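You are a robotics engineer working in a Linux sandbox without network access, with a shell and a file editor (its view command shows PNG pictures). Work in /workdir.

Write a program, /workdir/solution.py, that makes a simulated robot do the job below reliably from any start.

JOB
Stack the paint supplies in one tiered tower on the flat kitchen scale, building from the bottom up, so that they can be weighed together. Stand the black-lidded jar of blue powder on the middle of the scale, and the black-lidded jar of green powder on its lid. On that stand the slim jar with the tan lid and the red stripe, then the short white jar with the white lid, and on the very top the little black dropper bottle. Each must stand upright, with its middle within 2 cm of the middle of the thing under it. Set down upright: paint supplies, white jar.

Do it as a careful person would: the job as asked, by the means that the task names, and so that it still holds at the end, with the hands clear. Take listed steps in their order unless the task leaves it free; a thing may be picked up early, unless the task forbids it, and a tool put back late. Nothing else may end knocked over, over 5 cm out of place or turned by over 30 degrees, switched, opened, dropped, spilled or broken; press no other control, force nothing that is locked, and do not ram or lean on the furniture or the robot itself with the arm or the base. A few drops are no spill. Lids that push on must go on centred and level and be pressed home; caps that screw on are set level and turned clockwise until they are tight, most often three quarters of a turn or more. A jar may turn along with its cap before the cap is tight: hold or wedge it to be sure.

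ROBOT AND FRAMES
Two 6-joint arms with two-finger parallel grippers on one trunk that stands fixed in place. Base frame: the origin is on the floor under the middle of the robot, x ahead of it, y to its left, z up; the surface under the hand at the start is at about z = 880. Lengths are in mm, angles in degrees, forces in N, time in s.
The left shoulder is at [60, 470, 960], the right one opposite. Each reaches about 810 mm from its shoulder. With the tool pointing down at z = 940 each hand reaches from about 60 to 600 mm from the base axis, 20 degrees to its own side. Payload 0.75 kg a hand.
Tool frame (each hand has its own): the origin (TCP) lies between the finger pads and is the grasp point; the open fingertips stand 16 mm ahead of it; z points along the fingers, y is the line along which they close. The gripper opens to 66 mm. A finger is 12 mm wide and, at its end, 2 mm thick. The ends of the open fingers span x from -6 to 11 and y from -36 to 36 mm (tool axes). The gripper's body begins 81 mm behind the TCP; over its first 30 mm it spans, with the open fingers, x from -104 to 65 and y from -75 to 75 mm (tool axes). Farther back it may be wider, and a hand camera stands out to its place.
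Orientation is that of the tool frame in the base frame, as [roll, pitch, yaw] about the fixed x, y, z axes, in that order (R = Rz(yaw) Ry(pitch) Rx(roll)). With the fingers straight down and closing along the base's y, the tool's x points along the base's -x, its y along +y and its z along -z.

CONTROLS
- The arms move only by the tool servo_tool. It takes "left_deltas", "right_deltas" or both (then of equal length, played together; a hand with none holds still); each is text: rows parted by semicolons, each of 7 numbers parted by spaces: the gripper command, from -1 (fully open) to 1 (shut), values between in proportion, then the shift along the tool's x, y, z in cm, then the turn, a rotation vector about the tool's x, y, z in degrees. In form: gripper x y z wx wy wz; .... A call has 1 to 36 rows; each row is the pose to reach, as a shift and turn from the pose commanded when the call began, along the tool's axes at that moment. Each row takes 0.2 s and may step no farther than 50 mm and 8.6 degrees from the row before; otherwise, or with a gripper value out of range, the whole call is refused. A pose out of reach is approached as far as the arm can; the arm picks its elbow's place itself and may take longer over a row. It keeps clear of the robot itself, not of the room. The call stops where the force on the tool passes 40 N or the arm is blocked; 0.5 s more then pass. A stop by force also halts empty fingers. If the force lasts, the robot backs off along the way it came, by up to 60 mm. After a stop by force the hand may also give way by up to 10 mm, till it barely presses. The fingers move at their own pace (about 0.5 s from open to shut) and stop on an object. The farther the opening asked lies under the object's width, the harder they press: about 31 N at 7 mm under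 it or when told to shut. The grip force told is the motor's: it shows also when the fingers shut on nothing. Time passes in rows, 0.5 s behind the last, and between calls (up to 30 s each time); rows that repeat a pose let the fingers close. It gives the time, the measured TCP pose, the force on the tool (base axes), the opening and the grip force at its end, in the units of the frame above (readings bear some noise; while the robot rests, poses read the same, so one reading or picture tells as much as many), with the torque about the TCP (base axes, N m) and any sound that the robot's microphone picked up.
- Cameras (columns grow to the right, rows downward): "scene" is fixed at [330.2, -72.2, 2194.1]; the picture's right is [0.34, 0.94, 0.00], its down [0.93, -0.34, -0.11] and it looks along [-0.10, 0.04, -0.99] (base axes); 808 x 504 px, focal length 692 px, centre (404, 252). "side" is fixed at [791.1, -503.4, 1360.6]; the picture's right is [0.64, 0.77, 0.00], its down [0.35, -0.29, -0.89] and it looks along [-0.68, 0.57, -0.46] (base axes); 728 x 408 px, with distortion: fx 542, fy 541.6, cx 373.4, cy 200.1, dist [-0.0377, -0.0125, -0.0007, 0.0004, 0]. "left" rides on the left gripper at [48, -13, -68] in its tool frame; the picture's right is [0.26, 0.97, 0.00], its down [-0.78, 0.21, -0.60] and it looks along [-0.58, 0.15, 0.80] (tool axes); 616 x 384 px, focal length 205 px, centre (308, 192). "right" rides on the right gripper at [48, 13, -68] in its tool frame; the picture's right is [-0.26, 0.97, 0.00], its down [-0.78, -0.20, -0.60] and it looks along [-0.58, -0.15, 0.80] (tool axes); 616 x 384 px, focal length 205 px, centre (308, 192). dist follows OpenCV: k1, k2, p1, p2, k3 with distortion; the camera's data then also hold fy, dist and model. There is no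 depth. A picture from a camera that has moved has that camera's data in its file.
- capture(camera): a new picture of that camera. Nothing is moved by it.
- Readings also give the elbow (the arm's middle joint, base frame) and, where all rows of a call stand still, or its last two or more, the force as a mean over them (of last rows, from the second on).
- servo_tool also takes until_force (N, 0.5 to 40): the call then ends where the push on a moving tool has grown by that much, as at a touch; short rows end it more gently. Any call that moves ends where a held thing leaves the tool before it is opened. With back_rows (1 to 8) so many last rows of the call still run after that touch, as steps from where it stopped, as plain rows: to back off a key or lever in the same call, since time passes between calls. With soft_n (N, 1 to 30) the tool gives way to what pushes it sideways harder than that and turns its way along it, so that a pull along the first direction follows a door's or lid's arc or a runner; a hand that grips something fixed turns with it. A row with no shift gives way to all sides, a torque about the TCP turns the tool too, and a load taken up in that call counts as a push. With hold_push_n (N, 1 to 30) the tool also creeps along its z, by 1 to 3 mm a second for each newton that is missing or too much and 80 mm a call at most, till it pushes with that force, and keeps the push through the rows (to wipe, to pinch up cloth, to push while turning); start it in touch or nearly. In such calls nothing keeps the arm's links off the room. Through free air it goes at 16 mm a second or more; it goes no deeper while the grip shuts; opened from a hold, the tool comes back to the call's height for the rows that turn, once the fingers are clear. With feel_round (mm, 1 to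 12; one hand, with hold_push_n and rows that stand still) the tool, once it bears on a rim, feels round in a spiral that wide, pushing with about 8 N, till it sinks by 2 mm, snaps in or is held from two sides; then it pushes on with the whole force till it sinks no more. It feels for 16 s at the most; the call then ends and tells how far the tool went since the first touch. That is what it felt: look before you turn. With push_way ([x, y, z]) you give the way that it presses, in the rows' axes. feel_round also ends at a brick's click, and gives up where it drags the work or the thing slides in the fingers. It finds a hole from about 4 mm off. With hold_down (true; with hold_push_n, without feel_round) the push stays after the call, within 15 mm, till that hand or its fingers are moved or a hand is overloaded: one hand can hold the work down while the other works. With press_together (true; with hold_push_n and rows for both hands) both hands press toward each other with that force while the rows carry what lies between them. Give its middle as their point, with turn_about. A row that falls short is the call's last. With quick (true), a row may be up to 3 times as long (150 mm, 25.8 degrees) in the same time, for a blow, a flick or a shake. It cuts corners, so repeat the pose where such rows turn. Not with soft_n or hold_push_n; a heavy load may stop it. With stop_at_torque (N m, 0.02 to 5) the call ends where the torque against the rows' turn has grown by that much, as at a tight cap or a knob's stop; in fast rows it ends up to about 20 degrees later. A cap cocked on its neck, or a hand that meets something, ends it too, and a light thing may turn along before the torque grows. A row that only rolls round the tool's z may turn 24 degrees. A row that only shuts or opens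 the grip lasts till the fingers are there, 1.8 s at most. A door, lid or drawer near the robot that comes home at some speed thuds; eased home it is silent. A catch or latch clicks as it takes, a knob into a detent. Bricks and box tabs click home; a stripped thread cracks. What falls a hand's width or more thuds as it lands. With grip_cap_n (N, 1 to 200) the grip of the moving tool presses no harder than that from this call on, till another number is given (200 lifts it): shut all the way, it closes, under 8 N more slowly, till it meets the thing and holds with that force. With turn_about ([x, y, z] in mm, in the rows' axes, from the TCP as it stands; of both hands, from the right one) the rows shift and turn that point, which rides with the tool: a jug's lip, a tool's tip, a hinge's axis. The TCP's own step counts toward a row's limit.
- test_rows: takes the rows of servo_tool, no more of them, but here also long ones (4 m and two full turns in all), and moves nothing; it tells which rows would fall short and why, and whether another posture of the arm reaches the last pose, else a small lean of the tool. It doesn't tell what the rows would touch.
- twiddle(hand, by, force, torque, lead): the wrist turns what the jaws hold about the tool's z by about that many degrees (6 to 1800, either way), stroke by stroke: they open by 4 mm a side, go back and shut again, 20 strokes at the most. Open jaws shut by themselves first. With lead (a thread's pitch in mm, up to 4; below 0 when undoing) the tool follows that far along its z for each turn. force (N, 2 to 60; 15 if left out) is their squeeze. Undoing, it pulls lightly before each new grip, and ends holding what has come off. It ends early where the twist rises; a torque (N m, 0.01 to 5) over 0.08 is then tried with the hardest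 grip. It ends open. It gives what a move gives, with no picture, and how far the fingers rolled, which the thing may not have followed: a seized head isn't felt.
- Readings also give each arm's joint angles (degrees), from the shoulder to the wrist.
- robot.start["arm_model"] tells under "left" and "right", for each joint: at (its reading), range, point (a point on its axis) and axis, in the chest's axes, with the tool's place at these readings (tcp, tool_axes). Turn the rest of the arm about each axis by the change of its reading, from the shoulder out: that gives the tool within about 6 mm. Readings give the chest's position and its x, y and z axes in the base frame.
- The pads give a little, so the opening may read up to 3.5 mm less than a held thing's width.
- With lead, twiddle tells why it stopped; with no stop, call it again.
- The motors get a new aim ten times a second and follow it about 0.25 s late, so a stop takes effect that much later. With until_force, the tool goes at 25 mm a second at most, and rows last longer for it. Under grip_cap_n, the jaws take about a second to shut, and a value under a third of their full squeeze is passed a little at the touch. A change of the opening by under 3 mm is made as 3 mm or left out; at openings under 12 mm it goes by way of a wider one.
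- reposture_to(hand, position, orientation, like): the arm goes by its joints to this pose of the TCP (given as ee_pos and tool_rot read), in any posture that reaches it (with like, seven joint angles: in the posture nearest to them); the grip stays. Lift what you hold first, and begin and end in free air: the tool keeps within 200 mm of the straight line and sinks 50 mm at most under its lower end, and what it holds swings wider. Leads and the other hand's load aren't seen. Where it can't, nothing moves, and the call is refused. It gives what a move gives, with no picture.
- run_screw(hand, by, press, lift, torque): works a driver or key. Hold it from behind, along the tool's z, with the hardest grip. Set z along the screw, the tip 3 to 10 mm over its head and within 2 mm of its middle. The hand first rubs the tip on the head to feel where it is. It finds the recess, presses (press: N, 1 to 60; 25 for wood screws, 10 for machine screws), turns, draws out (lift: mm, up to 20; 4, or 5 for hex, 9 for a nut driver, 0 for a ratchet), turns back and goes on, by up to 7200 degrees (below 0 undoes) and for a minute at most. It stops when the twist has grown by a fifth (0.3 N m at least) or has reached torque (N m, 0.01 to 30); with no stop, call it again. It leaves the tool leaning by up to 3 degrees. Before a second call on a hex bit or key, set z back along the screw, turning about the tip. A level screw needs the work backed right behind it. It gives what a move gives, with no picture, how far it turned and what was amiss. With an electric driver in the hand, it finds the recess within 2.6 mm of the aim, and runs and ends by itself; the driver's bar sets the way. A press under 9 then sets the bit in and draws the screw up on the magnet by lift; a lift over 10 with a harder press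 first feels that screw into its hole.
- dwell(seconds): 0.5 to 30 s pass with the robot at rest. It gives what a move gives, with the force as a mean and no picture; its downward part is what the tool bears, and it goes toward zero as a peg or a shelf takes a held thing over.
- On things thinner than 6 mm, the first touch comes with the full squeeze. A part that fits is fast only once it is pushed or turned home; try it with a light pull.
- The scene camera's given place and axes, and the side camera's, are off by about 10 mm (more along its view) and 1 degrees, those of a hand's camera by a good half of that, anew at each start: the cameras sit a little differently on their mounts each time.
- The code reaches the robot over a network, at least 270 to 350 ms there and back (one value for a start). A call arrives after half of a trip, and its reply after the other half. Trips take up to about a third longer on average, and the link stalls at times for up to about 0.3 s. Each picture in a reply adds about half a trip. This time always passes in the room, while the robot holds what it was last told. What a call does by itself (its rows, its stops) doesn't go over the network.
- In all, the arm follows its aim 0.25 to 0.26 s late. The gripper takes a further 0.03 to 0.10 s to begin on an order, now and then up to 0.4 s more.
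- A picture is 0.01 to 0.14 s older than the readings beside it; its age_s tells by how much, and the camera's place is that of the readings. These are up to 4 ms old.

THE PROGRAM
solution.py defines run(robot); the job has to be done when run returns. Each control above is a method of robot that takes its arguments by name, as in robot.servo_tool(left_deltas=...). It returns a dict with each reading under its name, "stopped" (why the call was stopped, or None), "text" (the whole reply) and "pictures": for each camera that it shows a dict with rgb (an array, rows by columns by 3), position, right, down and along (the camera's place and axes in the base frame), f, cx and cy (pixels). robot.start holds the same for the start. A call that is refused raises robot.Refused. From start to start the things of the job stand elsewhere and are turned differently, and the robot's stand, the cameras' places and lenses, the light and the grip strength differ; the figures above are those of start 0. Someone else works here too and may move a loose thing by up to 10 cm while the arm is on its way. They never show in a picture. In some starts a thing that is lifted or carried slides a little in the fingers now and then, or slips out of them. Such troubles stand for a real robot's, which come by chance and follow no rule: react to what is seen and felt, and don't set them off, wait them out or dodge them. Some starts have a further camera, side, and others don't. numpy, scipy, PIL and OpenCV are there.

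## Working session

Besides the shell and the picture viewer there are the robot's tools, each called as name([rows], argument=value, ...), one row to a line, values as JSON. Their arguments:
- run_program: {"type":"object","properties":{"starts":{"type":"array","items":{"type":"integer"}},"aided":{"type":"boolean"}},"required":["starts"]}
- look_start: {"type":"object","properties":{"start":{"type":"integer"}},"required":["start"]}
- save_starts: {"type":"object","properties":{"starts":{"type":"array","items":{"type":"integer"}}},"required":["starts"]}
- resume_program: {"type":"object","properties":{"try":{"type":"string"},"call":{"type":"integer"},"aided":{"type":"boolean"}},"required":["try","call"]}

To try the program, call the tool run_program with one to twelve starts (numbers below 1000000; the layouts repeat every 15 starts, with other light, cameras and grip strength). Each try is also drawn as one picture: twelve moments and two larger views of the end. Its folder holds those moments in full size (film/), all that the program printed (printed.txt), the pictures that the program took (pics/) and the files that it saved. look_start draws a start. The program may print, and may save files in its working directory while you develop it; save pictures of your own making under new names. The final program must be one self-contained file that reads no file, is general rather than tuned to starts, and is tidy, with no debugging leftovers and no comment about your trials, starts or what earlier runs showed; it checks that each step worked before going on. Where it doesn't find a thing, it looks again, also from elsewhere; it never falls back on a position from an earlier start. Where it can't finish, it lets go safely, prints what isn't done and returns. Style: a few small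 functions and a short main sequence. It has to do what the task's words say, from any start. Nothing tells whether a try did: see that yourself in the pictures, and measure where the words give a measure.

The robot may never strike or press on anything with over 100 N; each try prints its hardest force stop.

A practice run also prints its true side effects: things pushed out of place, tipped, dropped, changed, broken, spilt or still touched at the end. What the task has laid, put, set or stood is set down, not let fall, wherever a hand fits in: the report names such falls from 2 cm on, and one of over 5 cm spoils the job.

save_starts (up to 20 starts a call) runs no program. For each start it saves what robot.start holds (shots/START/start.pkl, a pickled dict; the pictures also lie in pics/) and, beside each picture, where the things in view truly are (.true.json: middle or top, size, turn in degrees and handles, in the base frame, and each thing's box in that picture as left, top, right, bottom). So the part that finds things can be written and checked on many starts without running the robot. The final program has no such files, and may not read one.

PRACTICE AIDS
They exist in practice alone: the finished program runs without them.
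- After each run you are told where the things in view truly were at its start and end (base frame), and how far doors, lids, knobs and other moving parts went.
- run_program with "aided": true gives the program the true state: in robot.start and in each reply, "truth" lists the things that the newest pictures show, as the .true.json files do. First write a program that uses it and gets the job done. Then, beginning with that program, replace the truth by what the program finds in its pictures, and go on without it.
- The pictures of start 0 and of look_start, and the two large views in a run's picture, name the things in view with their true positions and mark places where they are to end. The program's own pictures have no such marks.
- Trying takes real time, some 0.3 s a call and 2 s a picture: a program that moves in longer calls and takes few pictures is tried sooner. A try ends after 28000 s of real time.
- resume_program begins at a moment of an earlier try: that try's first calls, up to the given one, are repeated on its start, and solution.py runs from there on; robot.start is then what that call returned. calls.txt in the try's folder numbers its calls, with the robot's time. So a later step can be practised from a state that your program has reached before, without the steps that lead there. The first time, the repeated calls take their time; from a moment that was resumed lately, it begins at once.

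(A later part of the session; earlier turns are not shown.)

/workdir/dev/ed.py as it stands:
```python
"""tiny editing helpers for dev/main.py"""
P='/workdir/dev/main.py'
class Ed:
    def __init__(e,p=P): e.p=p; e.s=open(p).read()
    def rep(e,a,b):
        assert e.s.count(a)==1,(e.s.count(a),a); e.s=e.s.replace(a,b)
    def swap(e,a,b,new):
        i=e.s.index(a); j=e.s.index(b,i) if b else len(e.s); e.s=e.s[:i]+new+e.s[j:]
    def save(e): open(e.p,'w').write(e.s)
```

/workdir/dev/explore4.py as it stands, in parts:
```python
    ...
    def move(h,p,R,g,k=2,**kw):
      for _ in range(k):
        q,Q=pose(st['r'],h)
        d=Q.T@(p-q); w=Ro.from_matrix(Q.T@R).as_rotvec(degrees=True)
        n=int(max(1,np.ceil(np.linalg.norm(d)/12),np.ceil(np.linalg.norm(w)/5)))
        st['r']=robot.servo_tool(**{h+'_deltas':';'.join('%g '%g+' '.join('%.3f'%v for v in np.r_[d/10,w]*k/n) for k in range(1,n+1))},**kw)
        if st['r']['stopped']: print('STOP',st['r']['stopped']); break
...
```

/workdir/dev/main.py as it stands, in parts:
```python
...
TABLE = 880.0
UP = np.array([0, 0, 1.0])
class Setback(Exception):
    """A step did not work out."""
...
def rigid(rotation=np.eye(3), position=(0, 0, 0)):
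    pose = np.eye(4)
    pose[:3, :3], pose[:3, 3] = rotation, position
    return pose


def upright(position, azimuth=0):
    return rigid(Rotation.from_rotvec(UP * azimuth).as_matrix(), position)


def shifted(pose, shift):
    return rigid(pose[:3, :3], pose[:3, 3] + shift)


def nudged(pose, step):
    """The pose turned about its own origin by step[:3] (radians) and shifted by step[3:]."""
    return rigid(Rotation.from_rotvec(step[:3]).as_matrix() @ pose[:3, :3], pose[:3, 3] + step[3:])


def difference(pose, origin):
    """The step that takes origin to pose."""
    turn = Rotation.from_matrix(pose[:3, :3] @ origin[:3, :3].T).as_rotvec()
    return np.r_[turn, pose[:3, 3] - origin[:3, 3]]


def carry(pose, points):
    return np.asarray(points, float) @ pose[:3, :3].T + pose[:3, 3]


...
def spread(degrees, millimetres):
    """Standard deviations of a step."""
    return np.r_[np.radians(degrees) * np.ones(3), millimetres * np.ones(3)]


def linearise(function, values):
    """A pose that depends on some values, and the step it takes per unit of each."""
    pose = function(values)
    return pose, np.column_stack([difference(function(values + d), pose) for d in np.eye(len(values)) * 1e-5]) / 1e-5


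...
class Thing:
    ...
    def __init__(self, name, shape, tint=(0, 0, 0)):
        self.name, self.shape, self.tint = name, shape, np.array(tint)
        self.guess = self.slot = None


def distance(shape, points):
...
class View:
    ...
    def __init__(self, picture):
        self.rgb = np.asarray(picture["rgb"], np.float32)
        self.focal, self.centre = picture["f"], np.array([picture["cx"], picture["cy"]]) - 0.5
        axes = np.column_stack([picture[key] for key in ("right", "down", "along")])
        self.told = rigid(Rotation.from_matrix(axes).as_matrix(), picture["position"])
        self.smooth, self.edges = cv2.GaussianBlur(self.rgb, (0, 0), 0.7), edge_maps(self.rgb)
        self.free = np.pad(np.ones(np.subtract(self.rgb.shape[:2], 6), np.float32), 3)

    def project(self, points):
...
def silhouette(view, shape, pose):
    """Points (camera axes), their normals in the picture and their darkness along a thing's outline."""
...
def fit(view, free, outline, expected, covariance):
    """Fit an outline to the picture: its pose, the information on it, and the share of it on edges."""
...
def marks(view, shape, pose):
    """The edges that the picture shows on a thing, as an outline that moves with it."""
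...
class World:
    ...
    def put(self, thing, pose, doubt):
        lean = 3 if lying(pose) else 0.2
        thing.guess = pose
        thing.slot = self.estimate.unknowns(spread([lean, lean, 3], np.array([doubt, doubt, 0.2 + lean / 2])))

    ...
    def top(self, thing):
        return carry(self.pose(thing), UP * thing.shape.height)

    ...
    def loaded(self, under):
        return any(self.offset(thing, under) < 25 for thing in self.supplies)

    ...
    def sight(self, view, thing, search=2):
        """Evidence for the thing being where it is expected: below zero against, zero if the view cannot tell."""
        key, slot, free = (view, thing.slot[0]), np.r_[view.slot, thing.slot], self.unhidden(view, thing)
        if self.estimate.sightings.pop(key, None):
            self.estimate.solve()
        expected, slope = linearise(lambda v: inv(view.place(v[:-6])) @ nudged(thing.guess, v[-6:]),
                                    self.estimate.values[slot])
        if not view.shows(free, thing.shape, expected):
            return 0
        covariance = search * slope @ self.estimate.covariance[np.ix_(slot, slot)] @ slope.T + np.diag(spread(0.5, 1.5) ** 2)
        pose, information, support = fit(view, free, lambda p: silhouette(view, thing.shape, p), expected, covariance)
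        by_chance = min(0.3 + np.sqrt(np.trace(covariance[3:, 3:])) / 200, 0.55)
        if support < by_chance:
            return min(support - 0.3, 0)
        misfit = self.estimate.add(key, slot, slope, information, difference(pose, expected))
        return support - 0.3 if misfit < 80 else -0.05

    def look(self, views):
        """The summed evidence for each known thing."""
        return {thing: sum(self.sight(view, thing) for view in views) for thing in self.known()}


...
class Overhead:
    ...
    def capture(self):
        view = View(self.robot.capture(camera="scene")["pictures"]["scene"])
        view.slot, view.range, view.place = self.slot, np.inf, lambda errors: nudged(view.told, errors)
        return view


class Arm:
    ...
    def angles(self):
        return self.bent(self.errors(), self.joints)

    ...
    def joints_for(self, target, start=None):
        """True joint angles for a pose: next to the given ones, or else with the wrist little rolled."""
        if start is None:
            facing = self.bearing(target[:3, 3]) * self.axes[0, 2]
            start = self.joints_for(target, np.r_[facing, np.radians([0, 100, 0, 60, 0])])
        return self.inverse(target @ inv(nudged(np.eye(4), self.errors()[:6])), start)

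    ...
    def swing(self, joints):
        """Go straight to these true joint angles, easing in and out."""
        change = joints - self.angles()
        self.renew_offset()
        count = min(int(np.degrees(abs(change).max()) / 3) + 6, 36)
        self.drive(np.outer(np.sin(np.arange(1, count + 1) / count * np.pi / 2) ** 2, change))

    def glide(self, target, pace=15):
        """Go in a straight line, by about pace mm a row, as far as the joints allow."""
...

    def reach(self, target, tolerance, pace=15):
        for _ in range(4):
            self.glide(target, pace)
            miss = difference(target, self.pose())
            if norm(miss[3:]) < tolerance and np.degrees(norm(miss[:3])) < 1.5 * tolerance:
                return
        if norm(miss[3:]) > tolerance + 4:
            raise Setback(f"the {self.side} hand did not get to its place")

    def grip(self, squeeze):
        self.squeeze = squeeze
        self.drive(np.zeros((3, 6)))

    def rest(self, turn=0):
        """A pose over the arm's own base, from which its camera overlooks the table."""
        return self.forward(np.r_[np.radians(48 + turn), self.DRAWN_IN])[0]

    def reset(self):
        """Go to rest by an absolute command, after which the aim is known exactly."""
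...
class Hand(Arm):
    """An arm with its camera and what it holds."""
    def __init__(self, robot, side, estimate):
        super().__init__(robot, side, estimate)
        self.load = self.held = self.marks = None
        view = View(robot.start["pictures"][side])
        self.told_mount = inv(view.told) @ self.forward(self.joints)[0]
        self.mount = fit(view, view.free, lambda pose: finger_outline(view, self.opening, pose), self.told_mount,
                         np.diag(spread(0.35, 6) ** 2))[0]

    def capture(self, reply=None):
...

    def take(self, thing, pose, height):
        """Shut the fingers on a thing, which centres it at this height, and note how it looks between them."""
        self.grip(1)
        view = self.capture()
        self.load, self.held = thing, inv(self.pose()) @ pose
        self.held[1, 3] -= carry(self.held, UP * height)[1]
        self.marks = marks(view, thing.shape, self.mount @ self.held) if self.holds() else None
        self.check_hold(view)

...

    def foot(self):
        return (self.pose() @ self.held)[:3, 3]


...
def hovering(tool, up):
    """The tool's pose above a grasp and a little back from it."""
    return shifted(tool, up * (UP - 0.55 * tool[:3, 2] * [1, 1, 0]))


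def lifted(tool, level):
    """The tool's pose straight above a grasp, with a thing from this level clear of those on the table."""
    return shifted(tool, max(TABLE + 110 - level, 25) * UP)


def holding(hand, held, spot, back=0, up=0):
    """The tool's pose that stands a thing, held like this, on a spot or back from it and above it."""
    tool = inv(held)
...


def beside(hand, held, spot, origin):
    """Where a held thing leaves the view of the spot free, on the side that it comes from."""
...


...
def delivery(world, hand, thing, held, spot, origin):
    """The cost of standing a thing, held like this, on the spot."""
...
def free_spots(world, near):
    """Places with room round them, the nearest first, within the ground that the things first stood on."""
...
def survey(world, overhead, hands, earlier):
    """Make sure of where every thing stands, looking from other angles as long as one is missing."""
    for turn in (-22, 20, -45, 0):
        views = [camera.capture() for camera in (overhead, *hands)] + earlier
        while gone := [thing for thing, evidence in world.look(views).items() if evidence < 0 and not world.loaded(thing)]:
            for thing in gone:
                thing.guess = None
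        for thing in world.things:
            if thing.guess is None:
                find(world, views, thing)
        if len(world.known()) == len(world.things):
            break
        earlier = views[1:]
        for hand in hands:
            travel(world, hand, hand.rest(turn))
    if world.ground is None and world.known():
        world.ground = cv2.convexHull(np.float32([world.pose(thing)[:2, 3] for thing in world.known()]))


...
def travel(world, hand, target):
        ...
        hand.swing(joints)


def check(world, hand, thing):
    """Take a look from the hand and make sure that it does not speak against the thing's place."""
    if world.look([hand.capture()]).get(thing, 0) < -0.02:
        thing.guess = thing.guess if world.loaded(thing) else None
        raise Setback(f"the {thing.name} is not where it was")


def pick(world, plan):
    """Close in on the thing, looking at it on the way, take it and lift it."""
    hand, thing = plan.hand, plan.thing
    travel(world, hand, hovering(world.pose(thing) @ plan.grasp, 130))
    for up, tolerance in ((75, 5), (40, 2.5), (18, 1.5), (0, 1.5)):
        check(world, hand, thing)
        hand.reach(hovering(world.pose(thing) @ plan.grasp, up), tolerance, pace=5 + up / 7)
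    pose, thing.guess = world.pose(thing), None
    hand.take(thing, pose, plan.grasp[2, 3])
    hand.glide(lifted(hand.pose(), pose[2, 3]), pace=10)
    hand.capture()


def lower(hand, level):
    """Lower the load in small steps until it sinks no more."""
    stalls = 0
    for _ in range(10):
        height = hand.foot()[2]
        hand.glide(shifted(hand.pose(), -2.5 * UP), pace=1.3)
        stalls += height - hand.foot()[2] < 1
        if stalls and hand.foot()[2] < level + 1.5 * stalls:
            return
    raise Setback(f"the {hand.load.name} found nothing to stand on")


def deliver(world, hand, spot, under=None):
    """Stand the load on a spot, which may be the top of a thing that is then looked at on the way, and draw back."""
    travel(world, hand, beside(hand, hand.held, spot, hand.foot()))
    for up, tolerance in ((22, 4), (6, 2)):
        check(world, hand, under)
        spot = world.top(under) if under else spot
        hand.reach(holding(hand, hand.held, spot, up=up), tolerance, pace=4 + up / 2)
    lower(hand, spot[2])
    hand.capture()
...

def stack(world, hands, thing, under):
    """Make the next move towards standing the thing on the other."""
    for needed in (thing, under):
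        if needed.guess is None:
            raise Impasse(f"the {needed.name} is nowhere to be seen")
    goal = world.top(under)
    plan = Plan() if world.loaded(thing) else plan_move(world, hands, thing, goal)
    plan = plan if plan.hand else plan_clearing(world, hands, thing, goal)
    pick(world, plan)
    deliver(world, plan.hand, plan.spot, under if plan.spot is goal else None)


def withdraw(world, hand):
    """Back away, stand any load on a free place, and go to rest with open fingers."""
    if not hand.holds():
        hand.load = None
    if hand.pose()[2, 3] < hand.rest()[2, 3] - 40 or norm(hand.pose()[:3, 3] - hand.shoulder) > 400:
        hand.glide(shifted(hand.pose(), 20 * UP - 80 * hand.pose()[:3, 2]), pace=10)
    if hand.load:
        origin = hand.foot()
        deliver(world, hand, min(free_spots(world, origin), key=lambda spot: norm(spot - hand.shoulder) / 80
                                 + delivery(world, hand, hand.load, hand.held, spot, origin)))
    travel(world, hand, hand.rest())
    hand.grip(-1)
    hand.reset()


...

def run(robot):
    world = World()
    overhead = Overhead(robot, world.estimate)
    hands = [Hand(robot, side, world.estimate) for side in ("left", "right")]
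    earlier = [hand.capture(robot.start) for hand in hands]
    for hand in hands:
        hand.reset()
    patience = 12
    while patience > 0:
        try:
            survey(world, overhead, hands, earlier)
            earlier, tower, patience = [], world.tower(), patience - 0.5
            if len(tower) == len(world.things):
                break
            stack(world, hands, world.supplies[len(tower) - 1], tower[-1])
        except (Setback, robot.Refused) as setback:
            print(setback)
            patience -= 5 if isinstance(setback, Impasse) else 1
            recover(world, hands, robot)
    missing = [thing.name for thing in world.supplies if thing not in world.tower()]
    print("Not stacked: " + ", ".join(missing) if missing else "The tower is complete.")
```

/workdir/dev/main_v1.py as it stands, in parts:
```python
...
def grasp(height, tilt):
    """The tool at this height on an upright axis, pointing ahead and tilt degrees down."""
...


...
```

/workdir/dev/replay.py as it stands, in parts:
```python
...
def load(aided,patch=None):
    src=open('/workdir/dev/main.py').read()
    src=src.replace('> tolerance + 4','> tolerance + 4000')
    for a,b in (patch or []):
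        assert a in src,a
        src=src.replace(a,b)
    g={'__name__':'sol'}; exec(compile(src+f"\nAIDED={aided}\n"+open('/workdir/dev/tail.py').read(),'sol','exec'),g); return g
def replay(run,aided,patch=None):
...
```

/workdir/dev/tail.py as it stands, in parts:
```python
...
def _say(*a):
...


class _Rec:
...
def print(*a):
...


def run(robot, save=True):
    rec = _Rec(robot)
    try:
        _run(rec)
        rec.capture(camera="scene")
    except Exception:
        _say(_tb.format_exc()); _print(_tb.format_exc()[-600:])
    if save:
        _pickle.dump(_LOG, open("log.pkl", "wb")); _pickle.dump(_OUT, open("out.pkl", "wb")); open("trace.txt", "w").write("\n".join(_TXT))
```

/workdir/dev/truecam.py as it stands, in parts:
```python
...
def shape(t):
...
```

```bash
cd /workdir
python - <<'E'
import sys; sys.path.insert(0,'dev')
from ed import Ed
e=Ed()
e.rep('''        self.free = np.pad(np.ones(np.subtract(self.rgb.shape[:2], 6), np.float32), 3)
''','''        self.free, self.key = np.pad(np.ones(np.subtract(self.rgb.shape[:2], 6), np.float32), 3), object()
''')
e.rep("key, slot, free = (view, thing.slot[0]),","key, slot, free = (view.key, thing.slot[0]),")
e.rep('''        self.guess = self.slot = None
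''','''        self.guess = self.slot = None
        self.missed = False
''')
e.rep('''        thing.guess = pose
        thing.slot''','''        thing.guess, thing.missed = pose, False
        thing.slot''')
# reach moves to the hand
e.swap("    def reach(self, target, tolerance, pace=15):","    def grip(self, squeeze):","")
e.swap('''    def take(self, thing, pose, height):''','''    def foot(self):''','''    def reach(self, target, tolerance, pace):
        """Glide to the pose that target() gives and correct the rest, with a look at the load after each move."""
        for _ in range(4):
            self.glide(target(), pace)
            if self.load:
                self.capture()
            miss = difference(target(), self.pose())
            if norm(miss[3:]) < tolerance and np.degrees(norm(miss[:3])) < 1.5 * tolerance:
                return
        if norm(miss[3:]) > tolerance + 4:
            raise Setback(f"the {self.side} hand did not get to its place")

    def take(self, thing, pose, height):
        """Shut the fingers on a thing, which centres it at this height, and note how it looks between them."""
        self.grip(1)
        view = self.capture()
        self.load, self.held, self.origin = thing, inv(self.pose()) @ pose, pose[:3, 3]
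        self.held[1, 3] -= carry(self.held, UP * height)[1]
        self.marks = marks(view, thing.shape, self.mount @ self.held) if self.holds() else None
        self.check_hold(view)

    def holds(self):
        return self.load is not None and self.opening > self.load.shape.radius

    def check_hold(self, view):
        """Make sure that the load is still between the fingers, and follow it if it slides."""
        def all_edges(pose):
            return [np.concatenate(both) for both in zip(self.marks(pose), silhouette(view, self.load.shape, pose))]

        if not self.holds():
            raise Setback(f"the {self.load.name} is not in the hand")
        if not self.marks:
            return
        expected, slope = linearise(lambda v: self.mount @ nudged(np.eye(4), v) @ self.held, np.zeros(6))
        for outline, slide, needed in ((self.marks, 4, 0.35), (all_edges, 9, 0.25)):
            covariance = slope @ np.diag(spread([0.5, 5, 0.5], np.array([slide, 0.3, slide])) ** 2) @ slope.T
            pose, _, support = fit(view, view.free, outline, expected, covariance)
            if support > needed:
                self.held = inv(self.mount) @ pose
                return
        self.marks, self.held = None, shifted(self.held, -20 * self.pose()[2, :3])
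        raise Setback(f"the {self.load.name} has slid far in the hand")

''')
e.rep("self.load = self.held = self.marks = None","self.load = self.held = self.marks = self.origin = None")
e.rep('''        while gone := [thing for thing, evidence in world.look(views).items() if evidence < 0 and not world.loaded(thing)]:
''','''        while gone := [thing for thing, evidence in world.look(views).items()
                       if (evidence < 0 or thing.missed) and not world.loaded(thing)]:
''')
e.swap("def check(world, hand, thing):","def stack(world",'''def check(world, hand, thing):
    """Take a look from the hand and make sure that it does not speak against the thing's place."""
    if world.look([hand.capture()]).get(thing, 0) < -0.02:
        thing.missed = True
        raise Setback(f"the {thing.name} is not where it was")


def pick(world, plan):
    """Close in on the thing, looking at it on the way, take it and lift it."""
    hand, thing = plan.hand, plan.thing
    travel(world, hand, hovering(world.pose(thing) @ plan.grasp, 130))
    for up, tolerance in ((75, 5), (40, 2.5), (18, 1.5), (0, 1.5)):
        check(world, hand, thing)
        hand.reach(lambda: hovering(world.pose(thing) @ plan.grasp, up), tolerance, pace=5 + up / 7)
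    pose, thing.guess = world.pose(thing), None
    hand.take(thing, pose, plan.grasp[2, 3])
    hand.glide(lifted(hand.pose(), pose[2, 3]), pace=10)
    hand.capture()


def lower(hand, level):
    """Lower the load in small steps until it sinks no more; off the expected level, that has to last."""
    stalls = 0
    for _ in range(100):
        height = hand.foot()[2]
        hand.glide(shifted(hand.pose(), -2.5 * UP), pace=1.3)
        stalls = stalls + 1 if height - hand.foot()[2] < 1 else 0
        if stalls > min(abs(hand.foot()[2] - level) / 3, 2):
            return
    raise Setback(f"the {hand.load.name} found nothing to stand on")


def set_down(world, hand, level):
    """Lower the load until it stands, let go of it and draw back."""
    lower(hand, level)
    hand.capture()
    thing, place = hand.load, hand.foot()
    hand.grip(-1)
    hand.load = None
    world.put(thing, upright((*place[:2], level)), 3)
    hand.glide(holding(hand, hand.held, place, 80, 25), pace=8)
    world.look([hand.capture()])
    travel(world, hand, hand.rest())


def deliver(world, hand, spot, under=None):
    """Stand the load on a spot, which may be the top of a thing that is then looked at on the way."""
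    travel(world, hand, beside(hand, hand.held, spot, hand.foot()))
    for up, tolerance in ((22, 4), (6, 2)):
        check(world, hand, under)
        spot = world.top(under) if under else spot
        hand.reach(lambda: holding(hand, hand.held, spot, up=up), tolerance, pace=4 + up / 2)
    set_down(world, hand, spot[2])


''')
e.swap("def withdraw(world, hand):","def run(robot):",'''def withdraw(world, hand, attempt):
    """Stand any load on a free place, in the last attempt wherever it is, and go to rest with open fingers."""
    if not hand.holds():
        hand.load = None
    if hand.load and attempt == 3:
        set_down(world, hand, TABLE)
    elif hand.load:
        hand.glide(lifted(hand.pose(), hand.foot()[2]), pace=10)
        spots = sorted(free_spots(world, hand.origin)[:12],
                       key=lambda spot: delivery(world, hand, hand.load, hand.held, spot, hand.foot()))
        deliver(world, hand, spots[attempt])
    elif hand.pose()[2, 3] < hand.rest()[2, 3] - 40 or norm(hand.pose()[:3, 3] - hand.shoulder) > 400:
        hand.glide(shifted(hand.pose(), 20 * UP - 80 * hand.pose()[:3, 2]), pace=10)
    travel(world, hand, hand.rest())
    hand.grip(-1)
    hand.reset()


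def recover(world, hands, robot):
    """Withdraw both hands, trying again if that too meets with a setback."""
    for hand in hands:
        for attempt in range(4):
            try:
                withdraw(world, hand, attempt)
                break
            except (Setback, robot.Refused) as setback:
                print(setback)


''')
e.save()
E
python - <<'E'
import sys; sys.path.insert(0,'/workdir/dev')
from ed import Ed
e=Ed('/workdir/dev/tail.py')
e.rep('''def run(robot, save=True):
    rec = _Rec(robot)
''','''_take, _deliver, _reach = Hand.take, deliver, Hand.reach
_S = {}


def _due(kind, thing):
    k = (kind, thing.name.split()[0])
    if k in _S.get("todo", []):
        _S["todo"].remove(k); return True


def _take2(self, thing, pose, height):
    _take(self, thing, pose, height); rng = _S.get("rng")
    if _due("slide", thing):
        room = thing.shape.height - height
        d, a = rng.uniform(.35, .6) * room, rng.uniform(-10, 6); _say("SABO slide", thing.name, round(d, 1), round(a, 1))
        self.grip(-1); T = shifted(self.pose(), d * UP) @ rigid(Rotation.from_euler("y", a, degrees=True).as_matrix())
        self.glide(T, 5); self.glide(T, 5); self.grip(1)


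def deliver(world, hand, spot, under=None):
    rng = _S.get("rng")
    if _due("drop", hand.load):
        a = rng.uniform(-25, 25); b = rng.uniform(-25, 25); _say("SABO drop", hand.load.name, round(a), round(b))
        hand.glide(shifted(hand.pose(), -50 * UP) @ rigid(Rotation.from_euler("yz", [a, b], degrees=True).as_matrix())); hand.grip(-1); hand.glide(shifted(hand.pose(), 50 * UP)); hand.grip(1)
    if _due("late", hand.load):
        _say("SABO late drop", hand.load.name); a, b = hand.angles(), hand.joints_for(beside(hand, hand.held, spot, hand.foot()))
        hand.swing(a + rng.uniform(.3, 1) * (b - a)); hand.grip(-1); hand.grip(1)
    _deliver(world, hand, spot, under)


def _pick3(world, p):
    if _due("nudge", p.thing):
        a, r = _S["rng"].uniform(0, 6.28), _S["rng"].uniform(15, 70); _say("SABO nudge", p.thing.name, round(r))
        world.put(p.thing, shifted(world.pose(p.thing), r * np.array([np.cos(a), np.sin(a), 0])), 2)
    _pick2(world, p)


Hand.take, _pick2, pick = _take2, pick, _pick3


def run(robot, save=True):
    rec = _Rec(robot)
    _S["rng"] = rng = np.random.default_rng(int(abs(np.asarray(robot.start["pictures"]["scene"]["rgb"], float).sum())))
    _S["todo"] = [(k, n if n != "any" else str(rng.choice(["blue", "green", "slim", "white", "dropper"]))) for k, n in (s.split(":") for s in SABO.split())]
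''')
e.save()
E
cat > dev/build.sh <<'E'
#!/bin/bash
# build.sh final | dev ["slide:blue drop:any late:slim nudge:white"]
cd /workdir
case $1 in
 final) cp dev/main.py solution.py;;
 *) (cat dev/main.py; echo; echo "SABO = '$2'"; cat dev/tail.py) > solution.py;;
esac
python -c "import solution; solution.run" && rm -rf __pycache__
E
sed -i 's/f"\\nAIDED={aided}\\n"/"\\nSABO=str()\\n"/' dev/replay.py; grep -n SABO dev/replay.py
dev/build.sh dev "slide:blue slide:green slide:slim slide:white slide:dropper"
```

```text
38:    g={'__name__':'sol'}; exec(compile(src+"\nSABO=str()\n"+open('/workdir/dev/tail.py').read(),'sol','exec'),g); return g
```

run_program(starts=[4,5,6], aided=true)

```text
start 4: the program ran to its end; ended at 397 s after 233 calls; force stops 0; side effects: dropper is still touched; dropper/cap is still touched; picture: runs/016_start4/film.png
truly, at the start (base frame, mm): powder paint jar middle [241.0, 123.0, 923.0], turned 7.0 degrees; kitchen scale middle [380.0, -50.0, 889.0], turned -90.0 degrees; powder paint jar middle [354.0, -187.0, 923.0], turned 126.0 degrees; lid middle [241.0, 123.0, 962.0], turned 7.0 degrees; pigment jar middle [263.0, -377.0, 921.0], turned -143.0 degrees; lid middle [354.0, -187.0, 962.0], turned 126.0 degrees; glitter jar middle [460.0, 120.0, 897.0], turned -90.0 degrees; lid middle [263.0, -377.0, 962.0], turned -143.0 degrees; scent dropper middle [400.0, 230.0, 902.0], turned -90.0 degrees; lid middle [460.0, 120.0, 913.0], turned -90.0 degrees; kitchen scale tare button middle [294.0, -105.0, 899.0], slid to -0.0 (shut 0.0, open 2.0); dropper cap middle [400.0, 230.0, 928.0], turned -90.0 degrees; gas valve knob middle [610.0, -282.0, 1076.0], turned to 90.0 degrees (shut 0.0, open 180.0);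 igniter button middle [612.0, -319.0, 1096.0], slid to -0.0 (shut 0.0, open 5.0); gas torch middle [619.0, -312.0, 1109.0], turned -75.0 degrees; locking forceps middle [544.0, -8.0, 886.0], turned -76.0 degrees
truly, at the end (base frame, mm): powder paint jar middle [382.0, -52.0, 941.0], turned 11.0 degrees; kitchen scale middle [380.0, -50.0, 889.0], turned -90.0 degrees; powder paint jar middle [384.0, -53.0, 1030.0], turned 134.0 degrees; lid middle [382.0, -52.0, 980.0], turned 11.0 degrees; pigment jar middle [382.0, -54.0, 1118.0], turned -115.0 degrees; lid middle [384.0, -53.0, 1069.0], turned 134.0 degrees; glitter jar middle [382.0, -54.0, 1180.0], turned -108.0 degrees; lid middle [382.0, -54.0, 1159.0], turned -115.0 degrees; scent dropper middle [404.0, 9.0, 1250.0], turned -105.0 degrees; lid middle [382.0, -54.0, 1196.0], turned -108.0 degrees; dropper cap middle [405.0, 8.0, 1277.0], turned -105.0 degrees; kitchen scale tare button middle [294.0, -105.0, 899.0], slid to -0.0 (shut 0.0, open 2.0); gas valve knob middle [610.0, -282.0, 1076.0], turned to 90.0 degrees (shut 0.0, open 180.0); locking forceps middle [544.0, -8.0, 886.0], turned -76.0 degrees; forceps ring handle middle [556.0, 13.0, 885.0], turned to 0.0 degrees (shut 0.0, open 24.0); gas torch middle [619.0, -312.0, 1109.0], turned -75.0 degrees
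truly, parts that move: kitchen scale tare button slides from 0 (shut) to 2 (open) mm: -0 at the start, -0 to -0 on the way, -0 at the end; gas valve knob turns from 0 (shut) to 180 (open) degrees: 90 at the start, 90 to 90 on the way, 90 at the end; igniter button slides from 0 (shut) to 5 (open) mm: -0 at the start, -0 to -0 on the way, -0 at the end; forceps ring handle turns from 0 (shut) to 24 (open) degrees: 0 at the start, 0 to 0 on the way, 0 at the end; powder box latch turns from 0 (shut) to 115 (open) degrees: 115 at the start, 115 to 115 on the way, 115 at the end
the green powder jar has slid far in the hand
, pace=4 + up / 2)
    ~~~~~~~~~~^^^^^^^^^^^^^^^^^^^^^^^^^^^^^^^^^^^^^^^^^^^^^^^^^^^^^^^^^^^^^^^^^^^^^^^^^^^
  File "solution.py", line 584, in reach
    self.glide(target(), pace)
    ~~~~~~~~~~^^^^^^^^^^^^^^^^
  File "solution.py", line 1150, in _glide2
    _say("  glide", before[3:] @ R, "left", m[3:] @ R, np.degrees(m[:3]) @ R, "q", np.degrees(self.joints)[3:], "F", _LOG[-1][2][self.side + "_wrist_force"])
                                                                                                                     ~~~~~~~~~~~^^^^^^^^^^^^^^^^^^^^^^^^^^^^
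KeyError: 'left_wrist_force'

start 5: the program ran to its end; ended at 455 s after 300 calls; force stops 0; side effects: none; picture: runs/016_start5/film.png
truly, at the start (base frame, mm): powder paint jar middle [336.0, 262.0, 923.0], turned 176.0 degrees; kitchen scale middle [364.0, -8.0, 889.0], turned 89.0 degrees; powder paint jar middle [424.0, -168.0, 923.0], turned -165.0 degrees; lid middle [336.0, 262.0, 962.0], turned 176.0 degrees; pigment jar middle [335.0, -220.0, 921.0], turned -170.0 degrees; lid middle [424.0, -168.0, 962.0], turned -165.0 degrees; glitter jar middle [460.0, 170.0, 897.0], turned -90.0 degrees; lid middle [335.0, -220.0, 962.0], turned -170.0 degrees; scent dropper middle [400.0, 280.0, 902.0], turned -90.0 degrees; lid middle [460.0, 170.0, 913.0], turned -90.0 degrees; dropper cap middle [400.0, 280.0, 928.0], turned -90.0 degrees; kitchen scale tare button middle [451.0, 46.0, 899.0], slid to -0.0 (shut 0.0, open 2.0); gas valve knob middle [611.0, -232.0, 1076.0], turned to 90.0 degrees (shut 0.0, open 180.0); igniter button middle [612.0, -269.0, 1096.0], slid to -0.0 (shut 0.0, open 5.0); gas torch middle [619.0, -262.0, 1109.0], turned -75.0 degrees; locking forceps middle [544.0, 42.0, 886.0], turned -76.0 degrees
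truly, at the end (base frame, mm): powder paint jar middle [365.0, -7.0, 941.0], turned 153.0 degrees; kitchen scale middle [364.0, -8.0, 889.0], turned 89.0 degrees; powder paint jar middle [367.0, -8.0, 1030.0], turned -146.0 degrees; lid middle [365.0, -7.0, 980.0], turned 153.0 degrees; pigment jar middle [366.0, -11.0, 1118.0], turned -156.0 degrees; lid middle [367.0, -8.0, 1069.0], turned -146.0 degrees; glitter jar middle [368.0, -14.0, 1180.0], turned -110.0 degrees; lid middle [366.0, -11.0, 1159.0], turned -156.0 degrees; scent dropper middle [365.0, -11.0, 1223.0], turned -118.0 degrees; lid middle [368.0, -14.0, 1196.0], turned -110.0 degrees; dropper cap middle [365.0, -11.0, 1249.0], turned -118.0 degrees; bead string middle [535.0, 335.0, 896.0], turned -89.0 degrees; bead string middle [536.0, 344.0, 896.0], turned -89.0 degrees; skirt collar pack middle [535.0, 396.0, 897.0], turned -89.0 degrees; bead string middle [535.0, 331.0, 888.0], turned -89.0 degrees; bead string middle [537.0, 349.0, 888.0], turned -89.0 degrees
truly, parts that move: kitchen scale tare button slides from 0 (shut) to 2 (open) mm: -0 at the start, -0 to -0 on the way, -0 at the end; gas valve knob turns from 0 (shut) to 180 (open) degrees: 90 at the start, 90 to 90 on the way, 90 at the end; igniter button slides from 0 (shut) to 5 (open) mm: -0 at the start, -0 to -0 on the way, -0 at the end; forceps ring handle turns from 0 (shut) to 24 (open) degrees: 0 at the start, 0 to 0 on the way, 0 at the end; bead box lid turns from 0 (shut) to 110 (open) degrees: -0 at the start, -0 to -0 on the way, -0 at the end; powder box latch turns from 0 (shut) to 115 (open) degrees: 115 at the start, 115 to 115 on the way, 115 at the end
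the blue powder jar has slid far in the hand
the left hand did not get to its place
the left hand did not get to its place
the left hand did not get to its place
The tower is complete.

start 6: the program ran to its end; ended at 330 s after 209 calls; force stops 0; side effects: none; picture: runs/016_start6/film.png
truly, at the start (base frame, mm): powder paint jar middle [276.0, 182.0, 923.0], turned 6.0 degrees; kitchen scale middle [323.0, -56.0, 889.0], turned -88.0 degrees; powder paint jar middle [477.0, -202.0, 923.0], turned -71.0 degrees; lid middle [276.0, 182.0, 962.0], turned 6.0 degrees; pigment jar middle [346.0, -218.0, 921.0], turned -48.0 degrees; lid middle [477.0, -202.0, 962.0], turned -71.0 degrees; glitter jar middle [460.0, 170.0, 897.0], turned -90.0 degrees; lid middle [346.0, -218.0, 962.0], turned -48.0 degrees; scent dropper middle [400.0, 280.0, 902.0], turned -90.0 degrees; lid middle [460.0, 170.0, 913.0], turned -90.0 degrees; kitchen scale tare button middle [239.0, -114.0, 899.0], slid to -0.0 (shut 0.0, open 2.0); dropper cap middle [400.0, 280.0, 928.0], turned -90.0 degrees; gas valve knob middle [611.0, -232.0, 1076.0], turned to 90.0 degrees (shut 0.0, open 180.0); igniter button middle [612.0, -269.0, 1096.0], slid to -0.0 (shut 0.0, open 5.0); locking forceps middle [544.0, 42.0, 886.0], turned -76.0 degrees; gas torch middle [619.0, -262.0, 1109.0], turned -75.0 degrees
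truly, at the end (base frame, mm): powder paint jar middle [322.0, -57.0, 941.0], turned -4.0 degrees; kitchen scale middle [323.0, -56.0, 889.0], turned -88.0 degrees; powder paint jar middle [320.0, -59.0, 1030.0], turned -56.0 degrees; lid middle [322.0, -57.0, 980.0], turned -4.0 degrees; pigment jar middle [320.0, -59.0, 1118.0], turned -31.0 degrees; lid middle [320.0, -59.0, 1069.0], turned -56.0 degrees; glitter jar middle [321.0, -61.0, 1180.0], turned -117.0 degrees; lid middle [320.0, -59.0, 1159.0], turned -31.0 degrees; scent dropper middle [319.0, -57.0, 1223.0], turned -123.0 degrees; lid middle [321.0, -61.0, 1196.0], turned -117.0 degrees; kitchen scale tare button middle [239.0, -114.0, 899.0], slid to -0.0 (shut 0.0, open 2.0); dropper cap middle [319.0, -57.0, 1249.0], turned -123.0 degrees; bead string middle [535.0, 335.0, 896.0], turned -89.0 degrees; bead string middle [536.0, 344.0, 896.0], turned -89.0 degrees; skirt collar pack middle [535.0, 396.0, 897.0], turned -89.0 degrees; bead string middle [535.0, 331.0, 888.0], turned -89.0 degrees
truly, parts that move: kitchen scale tare button slides from 0 (shut) to 2 (open) mm: -0 at the start, -0 to -0 on the way, -0 at the end; gas valve knob turns from 0 (shut) to 180 (open) degrees: 90 at the start, 90 to 90 on the way, 90 at the end; igniter button slides from 0 (shut) to 5 (open) mm: -0 at the start, -0 to -0 on the way, -0 at the end; forceps ring handle turns from 0 (shut) to 24 (open) degrees: 0 at the start, 0 to 0 on the way, 0 at the end; powder box latch turns from 0 (shut) to 115 (open) degrees: 115 at the start, 115 to 115 on the way, 115 at the end
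The tower is complete.
```

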